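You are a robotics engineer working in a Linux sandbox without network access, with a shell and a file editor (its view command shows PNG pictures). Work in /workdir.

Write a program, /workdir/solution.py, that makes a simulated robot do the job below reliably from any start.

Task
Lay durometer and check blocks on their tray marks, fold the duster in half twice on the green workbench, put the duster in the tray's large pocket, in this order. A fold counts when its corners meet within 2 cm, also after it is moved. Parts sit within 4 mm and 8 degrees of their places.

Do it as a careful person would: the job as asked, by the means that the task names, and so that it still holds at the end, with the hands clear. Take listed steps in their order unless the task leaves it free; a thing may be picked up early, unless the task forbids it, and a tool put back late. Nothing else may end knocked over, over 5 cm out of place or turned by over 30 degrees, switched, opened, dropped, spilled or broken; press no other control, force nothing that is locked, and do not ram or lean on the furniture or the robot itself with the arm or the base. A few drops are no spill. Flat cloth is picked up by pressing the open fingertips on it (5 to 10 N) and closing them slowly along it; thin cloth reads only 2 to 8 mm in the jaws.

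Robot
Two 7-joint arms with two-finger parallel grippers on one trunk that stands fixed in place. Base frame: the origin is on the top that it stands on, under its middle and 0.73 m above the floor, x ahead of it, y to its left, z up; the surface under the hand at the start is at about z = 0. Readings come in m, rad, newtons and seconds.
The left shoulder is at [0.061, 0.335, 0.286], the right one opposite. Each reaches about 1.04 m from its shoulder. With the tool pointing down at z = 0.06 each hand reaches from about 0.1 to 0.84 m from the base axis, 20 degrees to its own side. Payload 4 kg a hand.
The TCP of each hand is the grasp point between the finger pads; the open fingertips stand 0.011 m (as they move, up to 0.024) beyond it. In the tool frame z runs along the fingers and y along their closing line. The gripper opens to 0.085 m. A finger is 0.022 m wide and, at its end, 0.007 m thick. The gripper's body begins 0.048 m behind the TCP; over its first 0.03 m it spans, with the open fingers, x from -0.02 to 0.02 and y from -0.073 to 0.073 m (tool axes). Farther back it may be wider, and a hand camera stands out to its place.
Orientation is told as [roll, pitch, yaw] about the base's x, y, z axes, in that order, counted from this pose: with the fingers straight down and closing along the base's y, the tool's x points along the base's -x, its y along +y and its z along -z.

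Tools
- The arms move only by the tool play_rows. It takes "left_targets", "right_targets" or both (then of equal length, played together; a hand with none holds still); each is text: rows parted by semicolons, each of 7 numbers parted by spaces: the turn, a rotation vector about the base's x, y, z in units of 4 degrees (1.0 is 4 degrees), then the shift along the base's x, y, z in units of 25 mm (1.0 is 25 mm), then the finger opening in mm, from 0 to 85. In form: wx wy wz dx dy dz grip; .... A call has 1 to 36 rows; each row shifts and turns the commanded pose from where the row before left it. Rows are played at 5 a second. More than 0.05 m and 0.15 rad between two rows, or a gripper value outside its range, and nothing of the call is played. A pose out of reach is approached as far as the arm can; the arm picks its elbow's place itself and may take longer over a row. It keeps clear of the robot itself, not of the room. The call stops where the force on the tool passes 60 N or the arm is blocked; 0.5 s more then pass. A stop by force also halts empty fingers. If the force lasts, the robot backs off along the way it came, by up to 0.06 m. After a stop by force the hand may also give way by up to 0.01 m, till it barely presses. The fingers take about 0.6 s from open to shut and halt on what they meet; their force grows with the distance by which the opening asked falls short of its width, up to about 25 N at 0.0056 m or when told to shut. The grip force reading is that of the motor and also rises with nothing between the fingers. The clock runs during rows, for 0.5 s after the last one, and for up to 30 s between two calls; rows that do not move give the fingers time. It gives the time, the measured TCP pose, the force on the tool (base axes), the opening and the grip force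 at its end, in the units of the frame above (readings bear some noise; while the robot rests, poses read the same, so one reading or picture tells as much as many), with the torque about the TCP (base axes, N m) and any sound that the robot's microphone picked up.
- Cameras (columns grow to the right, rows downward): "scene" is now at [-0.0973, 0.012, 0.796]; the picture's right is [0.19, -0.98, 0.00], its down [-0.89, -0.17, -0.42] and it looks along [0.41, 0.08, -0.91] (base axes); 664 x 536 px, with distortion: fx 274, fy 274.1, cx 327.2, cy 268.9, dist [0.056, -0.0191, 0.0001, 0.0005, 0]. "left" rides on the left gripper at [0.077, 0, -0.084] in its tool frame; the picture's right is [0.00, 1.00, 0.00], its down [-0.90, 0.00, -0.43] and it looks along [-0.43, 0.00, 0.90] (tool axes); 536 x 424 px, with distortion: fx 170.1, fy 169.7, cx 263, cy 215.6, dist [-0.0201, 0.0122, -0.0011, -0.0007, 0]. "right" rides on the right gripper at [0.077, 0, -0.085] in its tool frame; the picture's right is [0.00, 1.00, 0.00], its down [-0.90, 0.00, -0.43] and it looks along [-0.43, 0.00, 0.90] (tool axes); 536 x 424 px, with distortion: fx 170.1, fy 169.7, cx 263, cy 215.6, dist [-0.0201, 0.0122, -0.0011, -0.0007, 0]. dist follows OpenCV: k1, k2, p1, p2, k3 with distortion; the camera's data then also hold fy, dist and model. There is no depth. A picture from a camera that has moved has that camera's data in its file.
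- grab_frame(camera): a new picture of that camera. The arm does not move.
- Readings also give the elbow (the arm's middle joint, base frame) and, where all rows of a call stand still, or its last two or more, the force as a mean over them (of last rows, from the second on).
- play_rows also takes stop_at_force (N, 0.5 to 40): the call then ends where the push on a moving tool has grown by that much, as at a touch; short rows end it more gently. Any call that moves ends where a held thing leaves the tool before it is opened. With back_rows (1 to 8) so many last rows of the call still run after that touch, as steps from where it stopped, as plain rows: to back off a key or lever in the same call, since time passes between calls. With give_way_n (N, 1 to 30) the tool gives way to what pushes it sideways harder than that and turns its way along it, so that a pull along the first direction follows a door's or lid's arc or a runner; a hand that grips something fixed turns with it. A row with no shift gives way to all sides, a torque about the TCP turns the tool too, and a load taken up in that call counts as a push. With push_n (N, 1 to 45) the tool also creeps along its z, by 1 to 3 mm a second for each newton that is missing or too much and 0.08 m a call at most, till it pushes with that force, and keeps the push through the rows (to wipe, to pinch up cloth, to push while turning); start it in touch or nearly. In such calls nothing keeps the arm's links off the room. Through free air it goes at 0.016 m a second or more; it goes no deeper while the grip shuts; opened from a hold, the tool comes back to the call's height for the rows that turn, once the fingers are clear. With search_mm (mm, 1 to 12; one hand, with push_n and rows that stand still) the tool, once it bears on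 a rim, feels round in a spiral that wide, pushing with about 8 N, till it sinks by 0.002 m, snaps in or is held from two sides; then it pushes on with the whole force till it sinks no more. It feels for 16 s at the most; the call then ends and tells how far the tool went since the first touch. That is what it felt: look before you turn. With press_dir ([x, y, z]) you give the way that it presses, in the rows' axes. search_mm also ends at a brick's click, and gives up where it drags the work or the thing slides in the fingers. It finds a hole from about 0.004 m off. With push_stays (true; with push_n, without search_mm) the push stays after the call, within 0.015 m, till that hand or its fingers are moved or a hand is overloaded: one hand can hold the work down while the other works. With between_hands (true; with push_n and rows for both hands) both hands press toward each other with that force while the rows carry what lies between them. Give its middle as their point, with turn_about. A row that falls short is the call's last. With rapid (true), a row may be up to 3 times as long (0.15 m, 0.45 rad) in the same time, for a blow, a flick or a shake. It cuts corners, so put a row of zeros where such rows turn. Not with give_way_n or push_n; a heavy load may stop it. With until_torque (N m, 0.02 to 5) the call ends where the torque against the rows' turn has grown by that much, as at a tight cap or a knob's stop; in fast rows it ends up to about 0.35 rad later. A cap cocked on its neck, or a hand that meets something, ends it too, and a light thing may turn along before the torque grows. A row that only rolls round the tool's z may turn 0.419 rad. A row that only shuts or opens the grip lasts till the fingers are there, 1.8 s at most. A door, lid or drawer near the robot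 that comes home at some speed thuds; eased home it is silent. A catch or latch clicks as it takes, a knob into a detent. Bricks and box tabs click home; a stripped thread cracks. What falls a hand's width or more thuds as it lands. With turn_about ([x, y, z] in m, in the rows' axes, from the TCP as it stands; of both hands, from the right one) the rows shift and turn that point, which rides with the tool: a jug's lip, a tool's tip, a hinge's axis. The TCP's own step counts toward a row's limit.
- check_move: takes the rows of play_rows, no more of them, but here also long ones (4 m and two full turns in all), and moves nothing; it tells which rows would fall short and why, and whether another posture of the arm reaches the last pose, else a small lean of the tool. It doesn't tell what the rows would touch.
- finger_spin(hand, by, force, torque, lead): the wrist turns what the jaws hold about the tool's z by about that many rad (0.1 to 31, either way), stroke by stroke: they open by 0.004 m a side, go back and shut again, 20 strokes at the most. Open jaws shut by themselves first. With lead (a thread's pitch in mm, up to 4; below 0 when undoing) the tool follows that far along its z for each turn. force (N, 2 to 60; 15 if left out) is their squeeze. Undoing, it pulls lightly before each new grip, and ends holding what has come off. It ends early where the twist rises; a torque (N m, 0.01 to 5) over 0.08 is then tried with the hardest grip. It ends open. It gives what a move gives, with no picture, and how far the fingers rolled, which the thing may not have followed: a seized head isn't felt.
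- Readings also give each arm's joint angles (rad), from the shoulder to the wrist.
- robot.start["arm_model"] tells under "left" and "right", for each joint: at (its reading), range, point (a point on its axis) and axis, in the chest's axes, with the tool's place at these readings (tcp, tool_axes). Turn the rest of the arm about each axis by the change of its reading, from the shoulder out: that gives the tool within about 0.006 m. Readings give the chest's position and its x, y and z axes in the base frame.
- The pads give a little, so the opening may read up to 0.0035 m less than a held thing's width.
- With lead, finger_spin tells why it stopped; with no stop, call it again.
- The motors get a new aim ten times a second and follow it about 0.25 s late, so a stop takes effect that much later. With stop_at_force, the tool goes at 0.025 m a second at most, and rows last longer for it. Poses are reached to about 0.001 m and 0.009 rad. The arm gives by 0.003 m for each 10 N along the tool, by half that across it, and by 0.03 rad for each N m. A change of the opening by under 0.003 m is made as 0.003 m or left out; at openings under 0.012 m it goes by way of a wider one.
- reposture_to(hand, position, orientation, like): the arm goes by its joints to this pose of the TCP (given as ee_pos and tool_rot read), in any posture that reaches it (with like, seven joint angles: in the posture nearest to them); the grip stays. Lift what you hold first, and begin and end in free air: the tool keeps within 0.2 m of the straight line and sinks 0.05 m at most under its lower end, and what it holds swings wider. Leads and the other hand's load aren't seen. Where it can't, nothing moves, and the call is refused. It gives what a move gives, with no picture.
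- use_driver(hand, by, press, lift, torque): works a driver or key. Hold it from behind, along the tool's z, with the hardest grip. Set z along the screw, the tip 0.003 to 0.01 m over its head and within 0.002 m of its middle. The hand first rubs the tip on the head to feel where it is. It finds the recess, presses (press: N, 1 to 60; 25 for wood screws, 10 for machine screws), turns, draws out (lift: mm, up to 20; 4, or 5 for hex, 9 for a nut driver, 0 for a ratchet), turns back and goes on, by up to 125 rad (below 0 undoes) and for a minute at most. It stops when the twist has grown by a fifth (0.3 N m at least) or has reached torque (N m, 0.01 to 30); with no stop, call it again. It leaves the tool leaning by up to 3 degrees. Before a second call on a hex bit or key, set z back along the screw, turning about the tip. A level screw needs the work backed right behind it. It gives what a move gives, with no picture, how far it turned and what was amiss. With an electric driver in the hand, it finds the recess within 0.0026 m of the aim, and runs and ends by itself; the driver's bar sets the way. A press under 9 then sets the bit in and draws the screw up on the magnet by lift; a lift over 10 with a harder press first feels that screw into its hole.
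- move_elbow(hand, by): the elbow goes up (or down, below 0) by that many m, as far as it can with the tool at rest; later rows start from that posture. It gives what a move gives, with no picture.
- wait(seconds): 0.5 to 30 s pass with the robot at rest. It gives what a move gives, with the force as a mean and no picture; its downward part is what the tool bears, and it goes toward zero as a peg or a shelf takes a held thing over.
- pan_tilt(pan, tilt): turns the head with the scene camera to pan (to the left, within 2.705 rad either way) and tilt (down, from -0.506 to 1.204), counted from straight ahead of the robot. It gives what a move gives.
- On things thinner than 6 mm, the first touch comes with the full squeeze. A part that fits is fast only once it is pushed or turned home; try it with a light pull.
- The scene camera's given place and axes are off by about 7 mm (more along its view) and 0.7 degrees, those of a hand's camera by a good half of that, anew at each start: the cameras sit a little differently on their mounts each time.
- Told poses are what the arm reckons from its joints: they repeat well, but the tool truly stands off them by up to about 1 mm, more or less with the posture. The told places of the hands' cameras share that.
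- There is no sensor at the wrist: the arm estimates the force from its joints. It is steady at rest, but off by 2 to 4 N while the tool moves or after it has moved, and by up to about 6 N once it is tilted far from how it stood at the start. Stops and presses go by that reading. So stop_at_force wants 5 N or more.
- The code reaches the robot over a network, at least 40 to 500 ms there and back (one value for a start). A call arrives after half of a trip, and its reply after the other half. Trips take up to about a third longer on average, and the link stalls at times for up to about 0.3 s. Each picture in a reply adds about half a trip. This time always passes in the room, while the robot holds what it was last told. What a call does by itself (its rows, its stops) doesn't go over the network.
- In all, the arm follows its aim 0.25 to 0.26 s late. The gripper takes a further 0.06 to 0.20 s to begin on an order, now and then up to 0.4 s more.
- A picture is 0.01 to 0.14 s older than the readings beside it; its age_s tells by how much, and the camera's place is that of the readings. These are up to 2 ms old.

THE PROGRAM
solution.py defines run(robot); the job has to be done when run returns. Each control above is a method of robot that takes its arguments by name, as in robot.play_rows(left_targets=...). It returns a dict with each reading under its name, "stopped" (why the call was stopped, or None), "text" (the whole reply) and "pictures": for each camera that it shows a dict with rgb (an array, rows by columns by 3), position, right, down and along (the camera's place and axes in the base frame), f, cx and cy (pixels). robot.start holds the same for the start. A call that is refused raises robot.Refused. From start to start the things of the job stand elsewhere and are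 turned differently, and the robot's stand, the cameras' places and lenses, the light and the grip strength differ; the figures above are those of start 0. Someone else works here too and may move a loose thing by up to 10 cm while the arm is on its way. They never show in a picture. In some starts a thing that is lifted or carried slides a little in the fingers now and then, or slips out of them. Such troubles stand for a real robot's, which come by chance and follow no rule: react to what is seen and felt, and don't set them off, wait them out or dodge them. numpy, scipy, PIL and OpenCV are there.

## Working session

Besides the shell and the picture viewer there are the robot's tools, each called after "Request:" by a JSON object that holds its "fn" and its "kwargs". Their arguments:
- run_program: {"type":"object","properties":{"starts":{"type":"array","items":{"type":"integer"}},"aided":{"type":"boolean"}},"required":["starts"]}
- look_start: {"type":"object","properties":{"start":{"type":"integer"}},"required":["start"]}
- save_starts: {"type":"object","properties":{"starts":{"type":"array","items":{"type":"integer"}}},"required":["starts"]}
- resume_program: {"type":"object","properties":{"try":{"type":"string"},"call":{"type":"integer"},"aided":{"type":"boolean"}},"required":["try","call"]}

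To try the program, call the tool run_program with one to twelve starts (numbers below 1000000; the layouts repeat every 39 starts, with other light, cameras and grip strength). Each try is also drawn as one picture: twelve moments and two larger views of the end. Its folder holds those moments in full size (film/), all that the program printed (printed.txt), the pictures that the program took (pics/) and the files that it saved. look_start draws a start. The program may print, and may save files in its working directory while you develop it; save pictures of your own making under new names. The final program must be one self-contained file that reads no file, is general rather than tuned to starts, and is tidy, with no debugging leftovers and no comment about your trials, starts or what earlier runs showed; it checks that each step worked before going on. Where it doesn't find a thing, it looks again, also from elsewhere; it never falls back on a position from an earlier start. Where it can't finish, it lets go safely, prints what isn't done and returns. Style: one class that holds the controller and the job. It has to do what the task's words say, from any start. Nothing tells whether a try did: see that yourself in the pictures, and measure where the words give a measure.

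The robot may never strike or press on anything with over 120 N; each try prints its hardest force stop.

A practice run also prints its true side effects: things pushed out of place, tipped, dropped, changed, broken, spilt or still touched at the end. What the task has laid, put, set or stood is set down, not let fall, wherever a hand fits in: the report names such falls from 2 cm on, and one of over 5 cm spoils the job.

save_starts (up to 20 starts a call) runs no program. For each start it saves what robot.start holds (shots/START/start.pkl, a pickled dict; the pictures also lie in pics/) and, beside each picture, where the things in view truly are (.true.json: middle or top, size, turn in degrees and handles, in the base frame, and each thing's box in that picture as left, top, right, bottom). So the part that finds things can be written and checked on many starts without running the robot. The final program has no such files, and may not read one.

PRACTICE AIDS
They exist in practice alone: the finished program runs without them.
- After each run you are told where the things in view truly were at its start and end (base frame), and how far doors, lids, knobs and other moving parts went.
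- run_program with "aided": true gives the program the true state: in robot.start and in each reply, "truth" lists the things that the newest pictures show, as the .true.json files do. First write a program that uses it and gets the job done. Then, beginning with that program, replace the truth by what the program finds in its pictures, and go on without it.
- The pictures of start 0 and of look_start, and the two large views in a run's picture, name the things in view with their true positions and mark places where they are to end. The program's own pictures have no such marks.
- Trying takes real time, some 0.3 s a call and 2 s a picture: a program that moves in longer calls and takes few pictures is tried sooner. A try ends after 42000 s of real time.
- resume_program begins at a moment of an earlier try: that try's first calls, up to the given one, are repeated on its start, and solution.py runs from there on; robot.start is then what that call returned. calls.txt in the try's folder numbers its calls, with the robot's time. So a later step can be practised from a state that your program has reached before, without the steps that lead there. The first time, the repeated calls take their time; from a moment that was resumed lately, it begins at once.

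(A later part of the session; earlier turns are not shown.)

```bash
cd /workdir; cat src/h_fold.py src/i_job.py; cat dev/hooks.py dev/trace.py dev/u4.py
```

```text
    # --------------------------------------------------------------- folding

    def slide(self, spots, *stations):
        """Presses on the duster at the spots and takes it along. A station tells where their middle is then, and how far it has turned."""
        middle, opening = np.mean(list(spots.values()), axis=0), 70.0 / len(spots)

        def pins(centre, turn):
            return {hand: Pinch(centre + (spot - middle) @ frame(turn), LEVEL, PI + turn - stations[-1][1] / len(spots), opening)
                    for hand, spot in spots.items()}

        self.travel({**self.parking("left"), **{hand: self.jaws(hand, pin, opening, 0.045) for hand, pin in pins(middle, 0.0).items()}})
        heights = self.press(pins(middle, 0.0), 0.025)
        path = [(pins(*station), 0.002) for station in stations] + [(pins(*stations[-1]), lift) for lift in (0.003, 0.012, 0.05)]
        self.move({hand: [self.jaws(hand, pin[hand], opening, heights[hand] + lift) for pin, lift in path] for hand in spots},
                  step=0.02, pressing=True)

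    def shift_sheet(self, tips, beyond):
        """Slides the spread duster until its far corners are so far beyond the bench's far edge."""
        across = tips["left"] - tips["right"]
        middle = (tips["left"] + tips["right"]) / 2 + 0.06 * normal(unit(across))
        self.slide({hand: middle + SENSE[hand] * 0.35 * across for hand in HANDS},
                   (np.array([self.far_edge + beyond - 0.06, self.workplace()]), PI / 2 - heading(across)))

    def turn_strip(self, strip):
        """Turns the strip by a quarter, so that its right end hangs over the bench's edge."""
        aside, beyond = (strip.half[1] - 0.06) * normal(towards(strip.angle)), OVERHANG - strip.half[1]
        self.slide({hand: strip.middle + SENSE[hand] * aside for hand in HANDS},
                   *[(np.array([self.far_edge + ahead, self.workplace()]), turn - strip.angle)
                     for ahead, turn in ((-0.18, 0.3), (-0.2, 0.65), (-0.205, 1.0), (-0.19, 1.3), (-0.17, PI / 2), (beyond, PI / 2))])

    def turn_packet(self, packet):
        """Turns the folded duster by a quarter, so that its loose corners hang over the bench's edge."""
        self.slide({"right": packet.middle}, *[(np.array([self.far_edge + ahead, self.workplace()]), -PI / 2 - packet.angle)
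                                               for ahead in (-0.15, OVERHANG - packet.half[1])])

    def sideways(self, hand, tip, slant, roll=0.0, splay=None, opening=0.0):
        """The waypoint of a hand that points in from its own side, with the lower fingertip at this place. It splays so as to reach."""
        for swing in sorted(SPLAY + np.linspace(-0.6, 0.6, 13), key=lambda angle: abs(angle - SPLAY)) if splay is None else [splay]:
            tilt, yaw = -slant * normal(towards(-SENSE[hand] * (PI / 2 + swing))), PI - SENSE[hand] * (swing + roll)
            axes = attitude(yaw, tilt)
            position = tip + axes[:, 1] * np.sign(axes[2, 1]) * opening / 2000 - axes[:, 2] * tip_depth(opening)
            if self.strain(hand, position, tilt) == 0:
                break
        return way(position, yaw, opening, tilt)

    def overhang(self, hand, guess):
        """Where the duster's side runs over the bench's far edge."""
        edge = self.outline(self.look(hand), guess, 0.12, 0.001)
        side = np.median([SENSE[hand] * (SENSE[hand] * edge[np.abs(edge[:, 0] - self.far_edge + inside) < 0.002, 1]).max()
                          for inside in np.arange(0.002, 0.019, 0.004)])
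        if not 0.011 < edge[np.abs(edge[:, 1] - side) < 0.025, 0].max() - self.far_edge < 0.042:
            raise Setback("its corner does not hang over the bench's edge")
        return side

    def scoop(self, sides, path, **options):
        """Moves the hands beside the bench's edge. The path tells how far they are in from the duster's sides, how high and how open."""
        self.move({hand: [self.sideways(hand, np.array([self.far_edge + CLEARANCE, side - SENSE[hand] * inside, z]), SLANT, 0.0, SPLAY, opening)
                          for inside, z, opening in path] for hand, side in sides.items()}, **options)

    def clamp(self, width):
        """Takes the two corners that hang over the bench's far edge by their faces."""
        inside = BITE * math.sin(SLANT)
        under = [(-0.03, 0.05, 70.0), (-0.02, -0.038, 70.0), (inside, -0.038, 70.0), (inside, -0.014, 60.0)]
        shut = [(inside, -0.004, 44.0), (inside, -0.002, 28.0), (inside, -0.001, 14.0), (BITE, 0.0, 0.0)]
        for _ in range(2):
            self.travel({hand: self.viewpoint(hand, point, 0.09, PI)
                         for hand, point in self.abreast(self.far_edge + 0.09, self.workplace(), max(width, 0.2)).items()})
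            sides = {hand: self.overhang(hand, guess) for hand, guess in self.abreast(self.far_edge, self.workplace(), width).items()}
            span = sides["left"] - sides["right"]
            if abs(span - width) > 0.025:
                raise Setback("its corners do not lie flat at the bench's edge")
            self.scoop(sides, under + shut, step=[0.045, 0.03, 0.02, 0.01] + [0.006] * 4, hold=2)
            if all(self.has_cloth(hand) for hand in HANDS):
                return Clamp(sides["left"] - span / 2, span - 2 * BITE - 0.003)
            self.scoop(sides, under[::-1], step=0.02)
        raise Setback("its corners were not caught")

    def clamped(self, points, height, *stance):
        return {hand: self.sideways(hand, at(point, height), *stance) for hand, point in points.items()}

    def lead(self, clamp, *stations, **options):
        """Takes the clamped corners along. A station tells how far beyond the bench's edge they are, how high, and how the hands stand."""
        self.convey(*[self.clamped(self.abreast(self.far_edge + ahead, clamp.y, clamp.span), *rest) for ahead, *rest in stations],
                    pressing=True, **options)

    def lower_corners(self, clamp, ahead, forward, single):
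        """The tips of the corners that lie about so far from the bench's edge and point this way, or None if they aren't flat."""
        width, tips = clamp.span + 2 * BITE, {}
        for hand, guess in self.abreast(self.far_edge + ahead, clamp.y, width).items():
            edge = self.outline(self.look(hand), guess, 0.12, 0.001)
            tips[hand] = tip_of(edge[distance(edge, guess) < 0.065], unit((-forward, -SENSE[hand])))
            if single and not is_pointed(edge, tips[hand]):
                return None
        return tips if abs(distance(*tips.values()) - width) < 0.025 else None

    def lay_on(self, clamp, tips, excess, height, stance, opening):
        """Sets the clamped corners, which reach so far ahead of the fingers, down on these places, and draws the fingers out."""
        points = {hand: tip - (excess, SENSE[hand] * BITE) for hand, tip in tips.items()}
        middle = (points["left"] + points["right"]) / 2
        points = {hand: middle + unit(point - middle) * min(distance(point, middle), clamp.span / 2) for hand, point in points.items()}
        self.convey(self.clamped({hand: point - (math.copysign(0.012, excess), 0.0) for hand, point in points.items()}, height + 0.03, *stance),
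                    self.clamped(points, height, *stance), step=0.015, pressing=True)
        self.move({hand: [self.sideways(hand, at(point + out * towards(SENSE[hand] * (PI / 2 - stance[2])), height + rise), *stance, opening)
                          for out, rise in ((0.0, 0.0), (0.0, 0.0), (0.015, 0.004), (0.03, 0.012), (0.04, 0.06))]
                   for hand, point in points.items()}, step=0.012, pressing=True)

    def fold_sheet(self):
        """Hangs the duster up by its far corners, draws its lower half in over the bench's edge, and lays the upper half back onto it."""
        clamp = self.clamp(SIDE)
        self.lead(clamp, (0.018, 0.04, SLANT, 0.3, SPLAY))
        for _ in range(3):
            self.lead(clamp, (0.025, 0.2, SLANT, 1.0), (0.04, 0.345, SLANT, 1.2), hold=2)
            self.lead(clamp, (0.04, 0.25, SLANT, 1.3), (-0.08, 0.175, SLANT, 1.3), (-0.23, 0.155, SLANT, 1.3))
            self.lead(clamp, (-0.17, 0.145, SLANT, 1.1), (-0.11, 0.085, SLANT, 0.5), step=0.025)
            tips = self.lower_corners(clamp, -0.04, 1, single=True)
            if tips:
                return self.lay_on(clamp, tips, 0.006, 0.01, (0.8, 0.0, SPLAY), 16.0)
        raise Setback("its lower corners do not lie flat")

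    def fold_strip(self):
        """Lays the strip's far end over onto its near end."""
        clamp = self.clamp(SIDE / 2)
        self.lead(clamp, (-0.005, 0.035, SLANT, 0.3, SPLAY), (-0.067, 0.105, SLANT, 0.8, 0.2), (-0.137, 0.16, SLANT, 1.3, 0.3),
                  (-0.197, 0.14, 0.95, 1.8, 0.4), (-0.242, 0.09, 0.8, 2.1, 0.5), step=0.025)
        tips = self.lower_corners(clamp, OVERHANG - SIDE, -1, single=False)
        if tips is None:
            raise Setback("its near end does not lie flat")
        self.lay_on(clamp, tips, -0.011, 0.011, (0.65, 2.4, 0.5), 30.0)

    def checked(self, view, edge, z, length, loose):
        """The loose corners of a folded duster meet only if it has the right size, fills it and shows no creases near them."""
        sheet = sheet_of(edge)
        if (np.abs(2 * sheet.half - (SIDE / 2, length)).max() > 0.013 or max(corner.blunt for corner in sheet.corners) > 0.022
                or creasing(view, edge, z, [sheet.corners[k].tip for k in loose]) > 4.4):
            raise Setback("its corners do not meet")
        return sheet

    def folded(self, inside, length, height, loose):
        """The folded duster that lies about so far from the bench's edge, as seen from this height."""
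        near = np.array([self.far_edge - inside, self.workplace()])
        view = self.look_at("right", near, height, PI, 0.057)
        return self.checked(view, self.outline(view, near, 0.32, 0.0015), 0.001, length, loose)

    def lift_in(self):
        """Hangs the folded duster up by its far corners and lays it into the pocket."""
        clamp, pocket = self.clamp(SIDE / 2), self.in_tray(POCKET)
        self.lead(clamp, (0.018, 0.04, SLANT, 0.3, SPLAY), (-0.04, 0.2, 0.8, 1.1))
        clamp, ahead = clamp._replace(y=pocket[1]), pocket[0] - self.far_edge
        self.lead(clamp, (ahead - 0.095, 0.22, 0.8, 1.2), hold=2)
        self.lead(clamp, (ahead - 0.105, 0.18, 0.8, 1.2), (ahead - 0.025, 0.1, 0.7, 0.7), step=0.025)
        self.lay_on(clamp, self.abreast(pocket[0] + SIDE / 4, pocket[1], SIDE / 2), 0.018, POCKET_FLOOR + 0.012, (0.55, 0.0, SPLAY), 24.0)
        view = self.look_at("left", pocket, 0.2, ahead=0.06)
        edge = self.outline_in_tray(view)
        if edge is None or outside(edge, self.pocket_outline()).max() > 0.005:
            raise Setback("it does not lie in the pocket")
        self.checked(view, edge, 0.015, SIDE / 2, [FAR_LEFT])

    # --------------------------------------------------------------- the job

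    def put_away(self):
        self.find_far_edge()
        for _ in range(8):
            tips = self.spread_out()
            try:
                self.shift_sheet(tips, OVERHANG)
                self.fold_sheet()
                self.turn_strip(self.folded(0.12, SIDE, 0.2, [FAR_LEFT, FAR_RIGHT]))
                self.fold_strip()
                self.find_tray_by_parts()
                self.turn_packet(self.folded(0.22, SIDE / 2, 0.15, [NEAR_LEFT]))
                return self.lift_in()
            except TROUBLES as setback:
                print("duster: %s" % setback)
                self.put_down()
        raise Setback("its folds did not come out right")

    def run(self):
        steps = [(self.survey, "finding the things"), (self.lay_parts, "laying the parts on their marks"),
                 (self.put_away, "folding the duster and putting it into the pocket")]
        try:
            while steps:
                steps[0][0]()
                steps.pop(0)
        except (*TROUBLES, self.robot.Refused) as setback:
            print("Not done: %s (%s)" % ("; ".join(words for _, words in steps), setback))
            if any(self.has_cloth(hand) for hand in HANDS) and not self.hold:
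                self.put_down()
            self.recover()
        self.travel(self.parking(*HANDS))


def run(robot):
    Job(robot).run()


# ---- dev hooks
import pickle, time
_LOG = open('log.txt', 'w'); _T0 = time.time(); _N = [0]
def log(*a): print(*a, file=_LOG, flush=True)
def mm(a): return '(' + ' '.join('%d' % round(1000 * v) for v in a) + ')'
def truth(j, name): return [t for t in j.state.get('truth', []) if t['name'] == name]
def snap(j, cam, tag='', quiet=False):
    r = j.robot.grab_frame(camera=cam); j.state.update(r)
    pickle.dump(dict(j.state), open('snap_%03d_%s_%s.pkl' % (_N[0], cam, tag), 'wb')); _N[0] += 1
    d = truth(j, 'duster')
    if d:
        if not quiet: log('snap', _N[0] - 1, tag, ' '.join(mm(c) for c in d[0]['own_corners']), d[0]['lies_open'])
        return np.array(d[0]['own_corners'])
def show(j, tag, h): log(tag, 't', j.state['t'], h, mm(j.position(h)), 'F', j.state[h + '_contact_force'], 'w', j.width(h), j.state[h + '_grasp_force'])
_move = Job.move
def move(j, paths, **kw):
    ok = _move(j, paths, **kw)
    if not ok and 'stop_at_force' not in kw:
        log('  SHORT t', j.state['t'], j.state['stopped'], [l for l in j.state['text'].split('\n') if 'short' in l or 'reach' in l][:2])
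        for h in paths: log('   ', h, 'miss', (j.pose(h) - j.aim[h]).round(3), 'aim', j.aim[h].round(3), j.state[h + '_joint angles'])
    return ok
Job.move = move
import traceback, functools
def near_truth(j, name, point):
    T = [t for t in j.state.get('truth', []) if t['name'] == ('dial durometer' if name == 'durometer' else 'check block')]
    return min(T, key=lambda t: distance(t['centre'], point)) if T else None
_look = Job.look
def look(j, camera):
    r = j.robot.grab_frame(camera=camera); j.state['truth'] = r.get('truth', []); _N[0] += 1
    v = j.view(camera, r['pictures'][camera], j.gains[camera])
    pickle.dump(dict(picture=r['pictures'][camera], camera=camera, gain=j.gains[camera], mount=j.mounts[camera].copy(), truth=r.get('truth', []), state={k: v for k, v in j.state.items() if k not in ('pictures', 'arm_model')}), open('look_%03d.pkl' % _N[0], 'wb'))
    return v
Job.look = look
def fmt(x):
    if isinstance(x, Place): return 'P(%.1f %.1f a%.1f z%.0f%s)' % (1000 * x.point[0], 1000 * x.point[1], math.degrees(x.angle), 1000 * x.base, ' TIP%.2f' % x.shape.tipping if x.shape and x.shape.tipping else ' ASKEW' if x.shape in ASKEW.values() else '')
    if isinstance(x, Corner): return 'C(%.0f %.0f in%.0f a%.0f b%.0f)' % (*(1000 * x.tip), math.degrees(heading(x.inward)), math.degrees(x.angle), 1000 * x.blunt)
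    if isinstance(x, Pinch): return 'Pi(%.0f %.0f y%.2f w%.0f)' % (*(1000 * x.anchor), x.yaw, x.opening)
    if isinstance(x, Sheet): return 'S(%s %s a%.0f b%s E%.2f)' % (mm(x.middle), mm(2 * x.half), math.degrees(x.angle), mm([c.blunt for c in x.corners]), share(x.edge))
    if isinstance(x, dict): return '{' + ' '.join(k[0] + ':' + fmt(v) for k, v in x.items()) + '}'
    if isinstance(x, np.ndarray) and x.size > 8: return 'E%.2f' % share(x) if x.ndim == 2 and x.shape[1] == 2 else '..'
    if isinstance(x, Hold): return 'H(%s %s %.2f %.1f%s)' % (x.hand[0], x.name[0], x.pitch, x.turn, ' ASKEW' if x.shape is ASKEW[x.name] else '')
    if isinstance(x, View): return 'view%d' % _N[0]
    if isinstance(x, np.ndarray): return str(x.round(3).tolist())
    if isinstance(x, (float, np.floating)): return '%.4f' % x
    if isinstance(x, (tuple, list)): return '[' + ' '.join(fmt(y) for y in x) + ']'
    return str(x)
def trace(name, after=None):
    f = getattr(Job, name)
    @functools.wraps(f)
    def g(j, *a, **k):
        try: r = f(j, *a, **k)
        except TROUBLES as e: log('%.0f' % j.state['t'], name, fmt(a), 'SETBACK', e, '' if isinstance(e, Setback) else traceback.format_exc()); raise
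        log('%.0f' % j.state['t'], name, fmt(a), '->', fmt(r), after(j, a, r) if after else '')
        return r
    setattr(Job, name, g)
def cmp_truth(j, a, r):
    t = r and near_truth(j, a[1], r.point)
    return 'err %s yaw %.1f z %s tilt %s' % ((1000 * (r.point - t['centre'][:2])).round(1), math.degrees(wrap(r.angle - math.radians(t['yaw']))), t['centre'][2], t['tilt']) if t else ''
def held(j, a, r):
    t = near_truth(j, a[1], j.position('left')); p = j.pose('left')
    return 'held rel %s z %.4f yaw %.1f tilt %s' % ((1000 * frame(p[3]) @ (t['centre'][:2] - p[:2])).round(1), t['centre'][2] - p[2], t['yaw'] - math.degrees(wrap(p[3])), t['tilt']) if t else ''
trace('part', cmp_truth); trace('mark', held); trace('calibrate', lambda j, a, r: str(j.mounts[a[0]].round(4)))
trace('pick', lambda j, a, r: 'w %s' % j.width(r[0].hand)); trace('lower', lambda j, a, r: 'touch' if j.state['stopped'] else ''); trace('seated'); trace('lay');

def cloth(j, a=None, r=None):
    d = truth(j, 'duster')
    return 'view%d ' % _N[0] + (' '.join(mm(c) for c in d[0]['own_corners']) + ' open %s top %s' % (d[0]['lies_open'], d[0]['top_z']) if d else '')
def hands(j, a=None, r=None): return ' '.join('%s%s w%.1f F%s' % (h[0], mm(j.position(h)), 1000 * j.width(h), np.round(j.state[h + '_contact_force']).astype(int).tolist()) for h in HANDS)
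trace('gather', hands); trace('spread', hands); trace('tauten', hands)
trace('whole_outline', cloth)
_raise = Job.raise_elbow
def raise_elbow(j, h):
    q = list(j.state[h + '_joint angles']); t = j.state['t']; _raise(j, h)
    if t != j.state['t']: log('reposture', h, q, j.state[h + '_joint angles'], j.state['t'] - t)
Job.raise_elbow = raise_elbow
def guarded(j, f):
    try: f(j)
    except Exception: log(traceback.format_exc()); print(traceback.format_exc()[-200:])
    log('done', j.state['t'], time.time() - _T0)

def gapstr(j):
    d = truth(j, 'duster')
    if not d: return ''
    C = np.array(d[0]['own_corners']); D = [(np.linalg.norm(C[a] - C[b]), a, b) for a in range(4) for b in range(a)]
    return ' gaps ' + ' '.join('%d%d%s' % (a, b, mm(C[a] - C[b])) for n, a, b in D if n < 0.08) + ' max %d' % (1000 * max([n for n, a, b in D if n < 0.08] or [0]))
trace('sheet', lambda j, a, r: cloth(j) + gapstr(j)); trace('examine', cloth)
for n in ('trail', 'drape', 'best_side', 'spread_out', 'fold_sheet', 'fold_strip', 'lift_in', 'put_down', 'fetch', 'hand_over', 'search', 'insert'): trace(n)
trace('find_tray_by_parts', lambda j, a, r: fmt(j.tray) + str([t['centre'] for t in truth(j, 'wooden kit tray')]))
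trace('outline_in_tray', lambda j, a, r: cloth(j) + gapstr(j) + (' ' + fmt(sheet_of(r)) + ' out %.3f' % outside(r, j.pocket_outline()).max() if r is not None else ''))
def peek(j, camera, tag):
    j.look(camera); log('%.0f' % j.state['t'], 'peek', tag, cloth(j), gapstr(j), hands(j))
class Enough(Exception): pass
def limit(j, seconds):
    end = j.state['t'] + seconds; play = j.play
    def limited(rows, **k):
        if j.state['t'] > end: raise Enough()
        return play(rows, **k)
    j.play = limited
def joints(j): return ' '.join('%s%s' % (h[0], np.round(j.state[h + '_joint angles'], 1).tolist()) for h in HANDS)
trace('find_far_edge', lambda j, a, r: '%.4f %s' % (j.far_edge, [t['top'][0] + 0.35 for t in truth(j, 'green workbench')]))
for n in ('overhang', 'lower_corners'): trace(n, cloth)
_checked = Job.checked
def checked(j, view, edge, z, length, loose):
    log('%.0f' % j.state['t'], 'checked', fmt(sheet_of(edge)), 'crease %.1f' % creasing(view, edge, z, [sheet_of(edge).corners[k].tip for k in loose]), cloth(j), gapstr(j)); return _checked(j, view, edge, z, length, loose)
Job.checked = checked
trace('shift_sheet'); trace('clamp', hands); trace('lay_on')
_lead = Job.lead
def lead(j, *a, **k):
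    _lead(j, *a, **k); log('   lead', hands(j), 'q7 %.1f %.1f' % tuple(j.state[h + '_joint angles'][6] for h in HANDS))
Job.lead = lead
_convey = Job.convey
def convey(j, *a, **k):
    _convey(j, *a, **k)
    if k.get('step') == 0.015: peek(j, 'left', 'landed')
Job.convey = convey
_away = Job.put_away
def put_away(j):
    log('PARTS DONE', j.state['t'], time.time() - _T0); limit(j, LIMIT); _away(j)
Job.put_away = put_away
def run(robot): guarded(Job(robot), lambda j: j.run())
```

```bash
cd /workdir; sed -i 's/for k in loose\]) > 4.4)/for k in loose]) > 3.8)/' src/h_fold.py; grep -n "3.8" src/h_fold.py; cp -r src dev/src_054; dev/mk.sh u4 "LIMIT = 650"; cd dev; python3 mock.py | tail -3
```

```text
135:                or creasing(view, edge, z, [sheet.corners[k].tip for k in loose]) > 3.8):
    trail r:0.10/1.2 | drape l:0.10/1.6 r:0.02/1.4 | flat l:0.18/1.6 r:0.44/2.0 | again l:0.18/1.3 r:0.44/2.0 | out l:0.00/1.2 r:0.00/0.4 | f1 l:1.05/1.0 r:1.05/1.1 | turn r:0.00/1.3 l:0.00/2.4 | f2 l:1.05/2.3 r:1.05/2.3 | turn2 r:0.00/1.0 | stow l:1.05/1.1 r:1.05/1.3 | fetch l:0.14/1.5 r:0.00/1.2 | end l:0.00/2.9 r:0.00/1.6
0.22 -0.167 t 264.2
    trail r:0.08/1.3 | drape l:0.30/1.5 r:0.00/1.4 | flat l:0.38/1.5 r:0.26/2.1 | again l:0.38/1.3 r:0.26/2.1 | out l:0.00/1.2 r:0.00/0.3 | f1 l:1.05/1.0 r:1.05/1.3 | turn r:0.00/1.1 l:0.00/2.3 | f2 l:1.05/2.3 r:1.05/2.5 | turn2 r:0.00/0.9 | stow l:1.05/1.1 r:1.05/1.1 | fetch l:0.28/1.5 r:0.00/1.0 | end l:0.10/2.9 r:0.00/1.3
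```

Request:
{"fn": "run_program", "kwargs": {"starts": [33,20,120,127,154,141], "aided": true}}

```text
start 33: the program ran to its end; ended at 660 s after 317 calls; force stops 0; side effects: none; picture: runs/054_start33/film.png
truly, at the start (base frame, m): dial durometer middle [0.34, -0.356, 0.012], turned 116.0 degrees; check block middle [0.439, -0.26, 0.01], turned -27.0 degrees; check block middle [0.257, -0.219, 0.01], turned 22.0 degrees; check block middle [0.439, -0.337, 0.01], turned -144.0 degrees; duster middle [0.297, -0.008, 0.021], its own corners [[0.395, -0.012, 0.018], [0.337, 0.088, 0.022], [0.319, 0.066, 0.004], [0.282, -0.119, 0.001]], 25% lying open; green workbench top [0.17, 0.083, 0.0], turned 90.0 degrees; tray's large pocket top [0.267, 0.345, 0.008], turned 90.0 degrees; wooden kit tray middle [0.31, 0.345, 0.015], turned 90.0 degrees
truly, at the end (base frame, m): dial durometer middle [0.417, 0.29, 0.023], turned 89.0 degrees; check block middle [0.416, 0.365, 0.021], turned 90.0 degrees; check block middle [0.418, 0.404, 0.021], turned 90.0 degrees; check block middle [0.415, 0.44, 0.021], turned 90.0 degrees; duster middle [0.266, 0.34, 0.014], its own corners [[0.33, 0.426, 0.009], [0.341, 0.421, 0.009], [0.335, 0.426, 0.02], [0.324, 0.423, 0.016]], 25% lying open; green workbench top [0.17, 0.083, 0.0], turned 90.0 degrees; tray's large pocket top [0.267, 0.345, 0.008], turned 90.0 degrees; wooden kit tray middle [0.31, 0.345, 0.015], turned 90.0 degrees
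yellow: the fingers missed it
duster: its corners do not meet

start 20: the program ran to its end; ended at 520 s after 278 calls; force stops 0; side effects: none; picture: runs/054_start20/film.png
truly, at the start (base frame, m): dial durometer middle [0.474, -0.214, 0.012], turned 73.0 degrees; check block middle [0.433, -0.378, 0.01], turned 65.0 degrees; check block middle [0.369, -0.187, 0.01], turned -65.0 degrees; check block middle [0.503, -0.341, 0.01], turned -62.0 degrees; duster middle [0.253, -0.005, 0.022], its own corners [[0.336, -0.011, 0.025], [0.258, 0.085, 0.001], [0.28, 0.043, 0.064], [0.234, -0.109, 0.002]], 25% lying open; green workbench top [0.22, 0.133, 0.0], turned 90.0 degrees; tray's large pocket top [0.317, 0.395, 0.008], turned 90.0 degrees; wooden kit tray middle [0.36, 0.395, 0.015], turned 90.0 degrees
truly, at the end (base frame, m): dial durometer middle [0.468, 0.34, 0.023], turned 90.0 degrees; check block middle [0.467, 0.415, 0.021], turned 90.0 degrees; check block middle [0.466, 0.453, 0.021], turned 91.0 degrees; check block middle [0.466, 0.491, 0.021], turned 90.0 degrees; duster middle [0.316, 0.392, 0.012], its own corners [[0.4, 0.461, 0.014], [0.391, 0.466, 0.009], [0.388, 0.465, 0.01], [0.397, 0.455, 0.009]], 25% lying open; green workbench top [0.22, 0.133, 0.0], turned 90.0 degrees; tray's large pocket top [0.317, 0.395, 0.008], turned 90.0 degrees; wooden kit tray middle [0.36, 0.395, 0.015], turned 90.0 degrees
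durometer: it is not in the fingers
yellow: the fingers missed it
yellow: it is not in the fingers
blue: it is not in the fingers

start 120: the program ran to its end; ended at 636 s after 277 calls; force stops 0; side effects: none; picture: runs/054_start120/film.png
truly, at the start (base frame, m): dial durometer middle [0.494, -0.393, 0.012], turned -132.0 degrees; check block middle [0.256, -0.626, 0.01], turned -8.0 degrees; check block middle [0.347, -0.488, 0.01], turned 139.0 degrees; check block middle [0.265, -0.446, 0.01], turned 168.0 degrees; duster middle [0.347, -0.229, 0.022], its own corners [[0.438, -0.24, 0.014], [0.325, -0.144, 0.001], [0.361, -0.192, 0.05], [0.364, -0.315, 0.001]], 24% lying open; green workbench top [0.27, -0.118, 0.0], turned 90.0 degrees; tray's large pocket top [0.367, 0.145, 0.008], turned 90.0 degrees; wooden kit tray middle [0.41, 0.145, 0.015], turned 90.0 degrees
truly, at the end (base frame, m): dial durometer middle [0.517, 0.09, 0.023], turned 90.0 degrees; check block middle [0.517, 0.165, 0.021], turned 91.0 degrees; check block middle [0.516, 0.203, 0.021], turned 90.0 degrees; check block middle [0.517, 0.242, 0.021], turned 90.0 degrees; duster middle [0.369, 0.154, 0.012], its own corners [[0.415, 0.228, 0.01], [0.431, 0.209, 0.026], [0.447, 0.227, 0.03], [0.451, 0.226, 0.014]], 25% lying open; green workbench top [0.27, -0.118, 0.0], turned 90.0 degrees; tray's large pocket top [0.367, 0.145, 0.008], turned 90.0 degrees; wooden kit tray middle [0.41, 0.145, 0.015], turned 90.0 degrees
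truly, parts that move: stapler arm turns from 0 (shut) to 9 (open) degrees: -0 at the start, -0 to -0 on the way, -0 at the end
duster: its corners were not caught

start 127: the program ran to its end; ended at 526 s after 275 calls; force stops 0; side effects: none; picture: runs/054_start127/film.png
truly, at the start (base frame, m): dial durometer middle [0.272, -0.349, 0.012], turned -77.0 degrees; check block middle [0.361, -0.084, 0.01], turned -68.0 degrees; check block middle [0.205, -0.192, 0.01], turned 179.0 degrees; check block middle [0.203, -0.296, 0.01], turned 102.0 degrees; duster middle [0.311, 0.037, 0.023], its own corners [[0.407, 0.022, 0.001], [0.296, 0.108, 0.001], [0.245, 0.137, 0.007], [0.34, -0.046, 0.001]], 27% lying open; green workbench top [0.17, 0.132, 0.0], turned 90.0 degrees; tray's large pocket top [0.267, 0.395, 0.008], turned 90.0 degrees; wooden kit tray middle [0.31, 0.395, 0.015], turned 90.0 degrees
truly, at the end (base frame, m): dial durometer middle [0.417, 0.339, 0.023], turned 90.0 degrees; check block middle [0.417, 0.415, 0.021], turned 90.0 degrees; check block middle [0.418, 0.453, 0.021], turned 90.0 degrees; check block middle [0.418, 0.491, 0.021], turned 90.0 degrees; duster middle [0.272, 0.399, 0.011], its own corners [[0.349, 0.473, 0.009], [0.327, 0.46, 0.022], [0.351, 0.469, 0.023], [0.352, 0.472, 0.009]], 25% lying open; green workbench top [0.17, 0.132, 0.0], turned 90.0 degrees; tray's large pocket top [0.267, 0.395, 0.008], turned 90.0 degrees; wooden kit tray middle [0.31, 0.395, 0.015], turned 90.0 degrees
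yellow: it is not in the fingers
yellow: it is not in the fingers
duster: no other corner shows

start 154: the program ran to its end; ended at 476 s after 243 calls; force stops 0; side effects: none; picture: runs/054_start154/film.png
truly, at the start (base frame, m): dial durometer middle [0.423, -0.337, 0.012], turned -22.0 degrees; check block middle [0.274, -0.477, 0.01], turned -26.0 degrees; check block middle [0.397, -0.507, 0.01], turned 41.0 degrees; check block middle [0.349, -0.44, 0.01], turned 109.0 degrees; duster middle [0.394, -0.092, 0.019], its own corners [[0.476, -0.128, 0.029], [0.422, 0.0, 0.024], [0.378, 0.045, 0.001], [0.381, -0.182, 0.004]], 31% lying open; green workbench top [0.22, -0.017, 0.0], turned 90.0 degrees; tray's large pocket top [0.317, 0.245, 0.008], turned 90.0 degrees; wooden kit tray middle [0.36, 0.245, 0.015], turned 90.0 degrees
truly, at the end (base frame, m): dial durometer middle [0.468, 0.196, 0.023], turned 91.0 degrees; check block middle [0.466, 0.272, 0.021], turned 91.0 degrees; check block middle [0.464, 0.311, 0.021], turned 91.0 degrees; check block middle [0.463, 0.348, 0.021], turned 91.0 degrees; duster middle [0.319, 0.251, 0.011], its own corners [[0.397, 0.327, 0.013], [0.397, 0.327, 0.012], [0.394, 0.327, 0.011], [0.394, 0.325, 0.01]], 27% lying open; green workbench top [0.22, -0.017, 0.0], turned 90.0 degrees; tray's large pocket top [0.316, 0.248, 0.008], turned 91.0 degrees; wooden kit tray middle [0.359, 0.249, 0.015], turned 91.0 degrees
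truly, parts that move: stapler arm turns from 0 (shut) to 9 (open) degrees: -0 at the start, -0 to -0 on the way, -0 at the end

start 141: the program ran to its end; ended at 862 s after 398 calls; force stops 0; side effects: none; picture: runs/054_start141/film.png
truly, at the start (base frame, m): dial durometer middle [0.429, -0.205, 0.012], turned -94.0 degrees; check block middle [0.314, -0.225, 0.01], turned 171.0 degrees; check block middle [0.313, -0.337, 0.01], turned 148.0 degrees; check block middle [0.381, -0.436, 0.01], turned -130.0 degrees; duster middle [0.322, -0.079, 0.021], its own corners [[0.415, -0.088, 0.017], [0.322, -0.018, 0.001], [0.331, 0.013, 0.021], [0.301, -0.183, 0.001]], 22% lying open; green workbench top [0.17, 0.033, 0.0], turned 90.0 degrees; tray's large pocket top [0.267, 0.295, 0.008], turned 90.0 degrees; wooden kit tray middle [0.31, 0.295, 0.015], turned 90.0 degrees
truly, at the end (base frame, m): dial durometer middle [0.418, 0.238, 0.023], turned 90.0 degrees; check block middle [0.417, 0.314, 0.021], turned 90.0 degrees; check block middle [0.417, 0.353, 0.021], turned 90.0 degrees; check block middle [0.416, 0.391, 0.021], turned 90.0 degrees; duster middle [0.303, -0.042, 0.002], its own corners [[0.465, 0.118, 0.001], [0.16, 0.09, 0.019], [0.165, -0.161, 0.032], [0.447, -0.192, 0.009]], 93% lying open; green workbench top [0.17, 0.033, 0.0], turned 90.0 degrees; tray's large pocket top [0.267, 0.295, 0.008], turned 90.0 degrees; wooden kit tray middle [0.31, 0.295, 0.015], turned 90.0 degrees
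blue: it does not go into its recess
duster: its corners do not meet
duster: it does not draw out
duster: its lower corners do not lie flat
 hand in paths)
           ~~~~~~~~~^^^^^^^^^^^^^^^^^
  File "solution.py", line 1722, in limited
    if j.state['t'] > end: raise Enough()
                           ^^^^^^^^^^^^^^
<run_path>.Enough
```

```bash
cd /workdir; cat dev/fl.sh; dev/fl.sh 054 120 127 | cut -c1-260
```

```text
#!/bin/bash
# fl.sh run starts : folding part of the log
r=$1; shift
for s in "$@"; do echo "== $s"; grep 'PARTS DONE\|^done' /workdir/runs/${r}_start$s/log.txt | tr '\n' ' '; echo; sed -n '/PARTS DONE/,$p' /workdir/runs/${r}_start$s/log.txt | grep 'find_far_edge\|spread_out\|overhang .right\| clamp \|lower_corners\|near_corners\|checked\|SETBACK\|   corner' | sed -E 's/ open [0-9.]*//; s/ F\[[^]]*\]//g; s/ -> None//; s/gaps.* max/max/; s/overhang \[right [^]]*\]\]/overhang/; s/_corners \[\[[^]]*\]\]/_corners/' | grep -v "${X:-zzz}" | cut -c1-${W:-190}; done
== 120
PARTS DONE 263.8 810.6956028938293 done 635.5 3659.462441444397 
268 find_far_edge [] 0.6215 [0.62]
430 spread_out [] -> {l:[0.511, -0.023] r:[0.512, -0.344]} 
442 overhang -> -0.3515 view59 (625 -25 -29) (626 -345 -27) (321 -343 1) (392 -92 13) top 0.017
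455 overhang -> -0.3485 view61 (624 -24 -30) (621 -341 -31) (325 -346 1) (392 -92 13) top 0.017
466 clamp [0.3300] SETBACK its corners were not caught 
466 fold_sheet [] SETBACK its corners were not caught 
491 spread_out [] -> {l:[0.596, -0.022] r:[0.597, -0.343]} 
501 overhang -> -0.3545 view67 (621 -26 -27) (628 -348 -25) (319 -346 1) (391 -94 13) top 0.018
509 clamp [0.3300] -> [-0.1885 0.2810] l(639 -25 12) w1.6 r(639 -352 12) w1.9
520 lower_corners [[-0.1885 0.2810] -0.0400 1] -> {l:[0.589, -0.04] r:[0.588, -0.35]} view69 (499 -28 86) (511 -331 86) (591 -350 1) (590 -33 16) top 0.095
532 checked S((509 -190) (163 331) a-1 b(3 5 1 9) E0.49) crease 3.6 view71 (570 -34 3) (582 -334 2) (592 -349 1) (593 -30 11) top 0.027  max 24
548 overhang -> -0.2680 view73 (323 -126 3) (625 -114 0) (638 -103 -11) (319 -102 10) top 0.023
556 clamp [0.1650] -> [-0.1855 0.1140] l(639 -108 16) w2.4 r(639 -264 16) w2.4
561 lower_corners [[-0.1855 0.1140] -0.3040 -1] -> {l:[0.318, -0.105] r:[0.313, -0.263]} view75 (322 -127 2) (392 -118 93) (383 -116 113) (319 -101 8) top 0.113
586 checked S((389 -183) (168 168) a-3 b(1 3 5 2) E0.26) crease 3.0 view78 (319 -126 2) (337 -116 16) (316 -104 19) (318 -98 6) top 0.023  max 28
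602 overhang -> -0.2653 view80 (613 -107 2) (626 -124 15) (637 -102 16) (641 -104 -5) top 0.02
609 clamp [0.1650] -> [-0.1848 0.1100] l(639 -109 18) w3.6 r(640 -261 15) w4.3
632 checked S((367 151) (159 165) a-2 b(3 5 0 4) E0.24) crease 2.3 view82 (415 228 10) (431 209 26) (447 227 30) (451 226 14) top 0.033  max 37
== 127
PARTS DONE 223.7 701.1484332084656 done 526.0 3226.5400478839874 
227 find_far_edge [] 0.5205 [0.52]
280 drape [C(446 -82 in-106 a0 b0)] SETBACK no other corner shows 
397 spread_out [] -> {l:[0.39, 0.174] r:[0.449, -0.136]} 
406 overhang -> -0.1940 view66 (532 131 -27) (529 -184 -27) (229 -184 13) (341 71 2) top 0.021
412 clamp [0.3300] -> [-0.0295 0.2780] l(537 132 13) w8.7 r(538 -191 12) w1.6
422 lower_corners [[-0.0295 0.2780] -0.0400 1] -> {l:[0.494, 0.128] r:[0.485, -0.197]} view68 (410 128 90) (406 -178 86) (486 -196 1) (495 130 2) top 0.098
431 checked S((411 -35) (164 334) a-2 b(5 3 3 7) E0.50) crease 1.9 view70 (499 131 1) (475 -183 2) (489 -196 2) (500 130 1) top 0.017  max 19
446 overhang -> -0.1105 view72 (214 61 1) (526 37 -1) (536 50 -12) (215 62 1) top 0.017
452 clamp [0.1650] -> [-0.0290 0.1120] l(537 48 16) w2.3 r(538 -107 16) w2.1
457 lower_corners [[-0.0290 0.1120] -0.3040 -1] -> {l:[0.213, 0.06] r:[0.207, -0.101]} view74 (213 61 1) (287 33 94) (282 37 111) (214 62 1) top 0.111
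481 checked S((287 -25) (168 170) a-2 b(1 4 1 1) E0.26) crease 2.6 view77 (210 57 1) (226 40 14) (212 57 14) (211 58 1) top 0.026  max 26
494 overhang -> -0.1155 view79 (536 49 -10) (526 32 12) (542 47 10) (537 48 -12) top 0.021
500 clamp [0.1650] -> [-0.0330 0.1140] l(538 46 14) w5.3 r(538 -111 14) w6.4
523 checked S((269 396) (162 163) a0 b(8 4 2 3) E0.24) crease 2.3 view81 (349 473 9) (327 460 22) (351 469 23) (352 472 9) top 0.029  max 30
```

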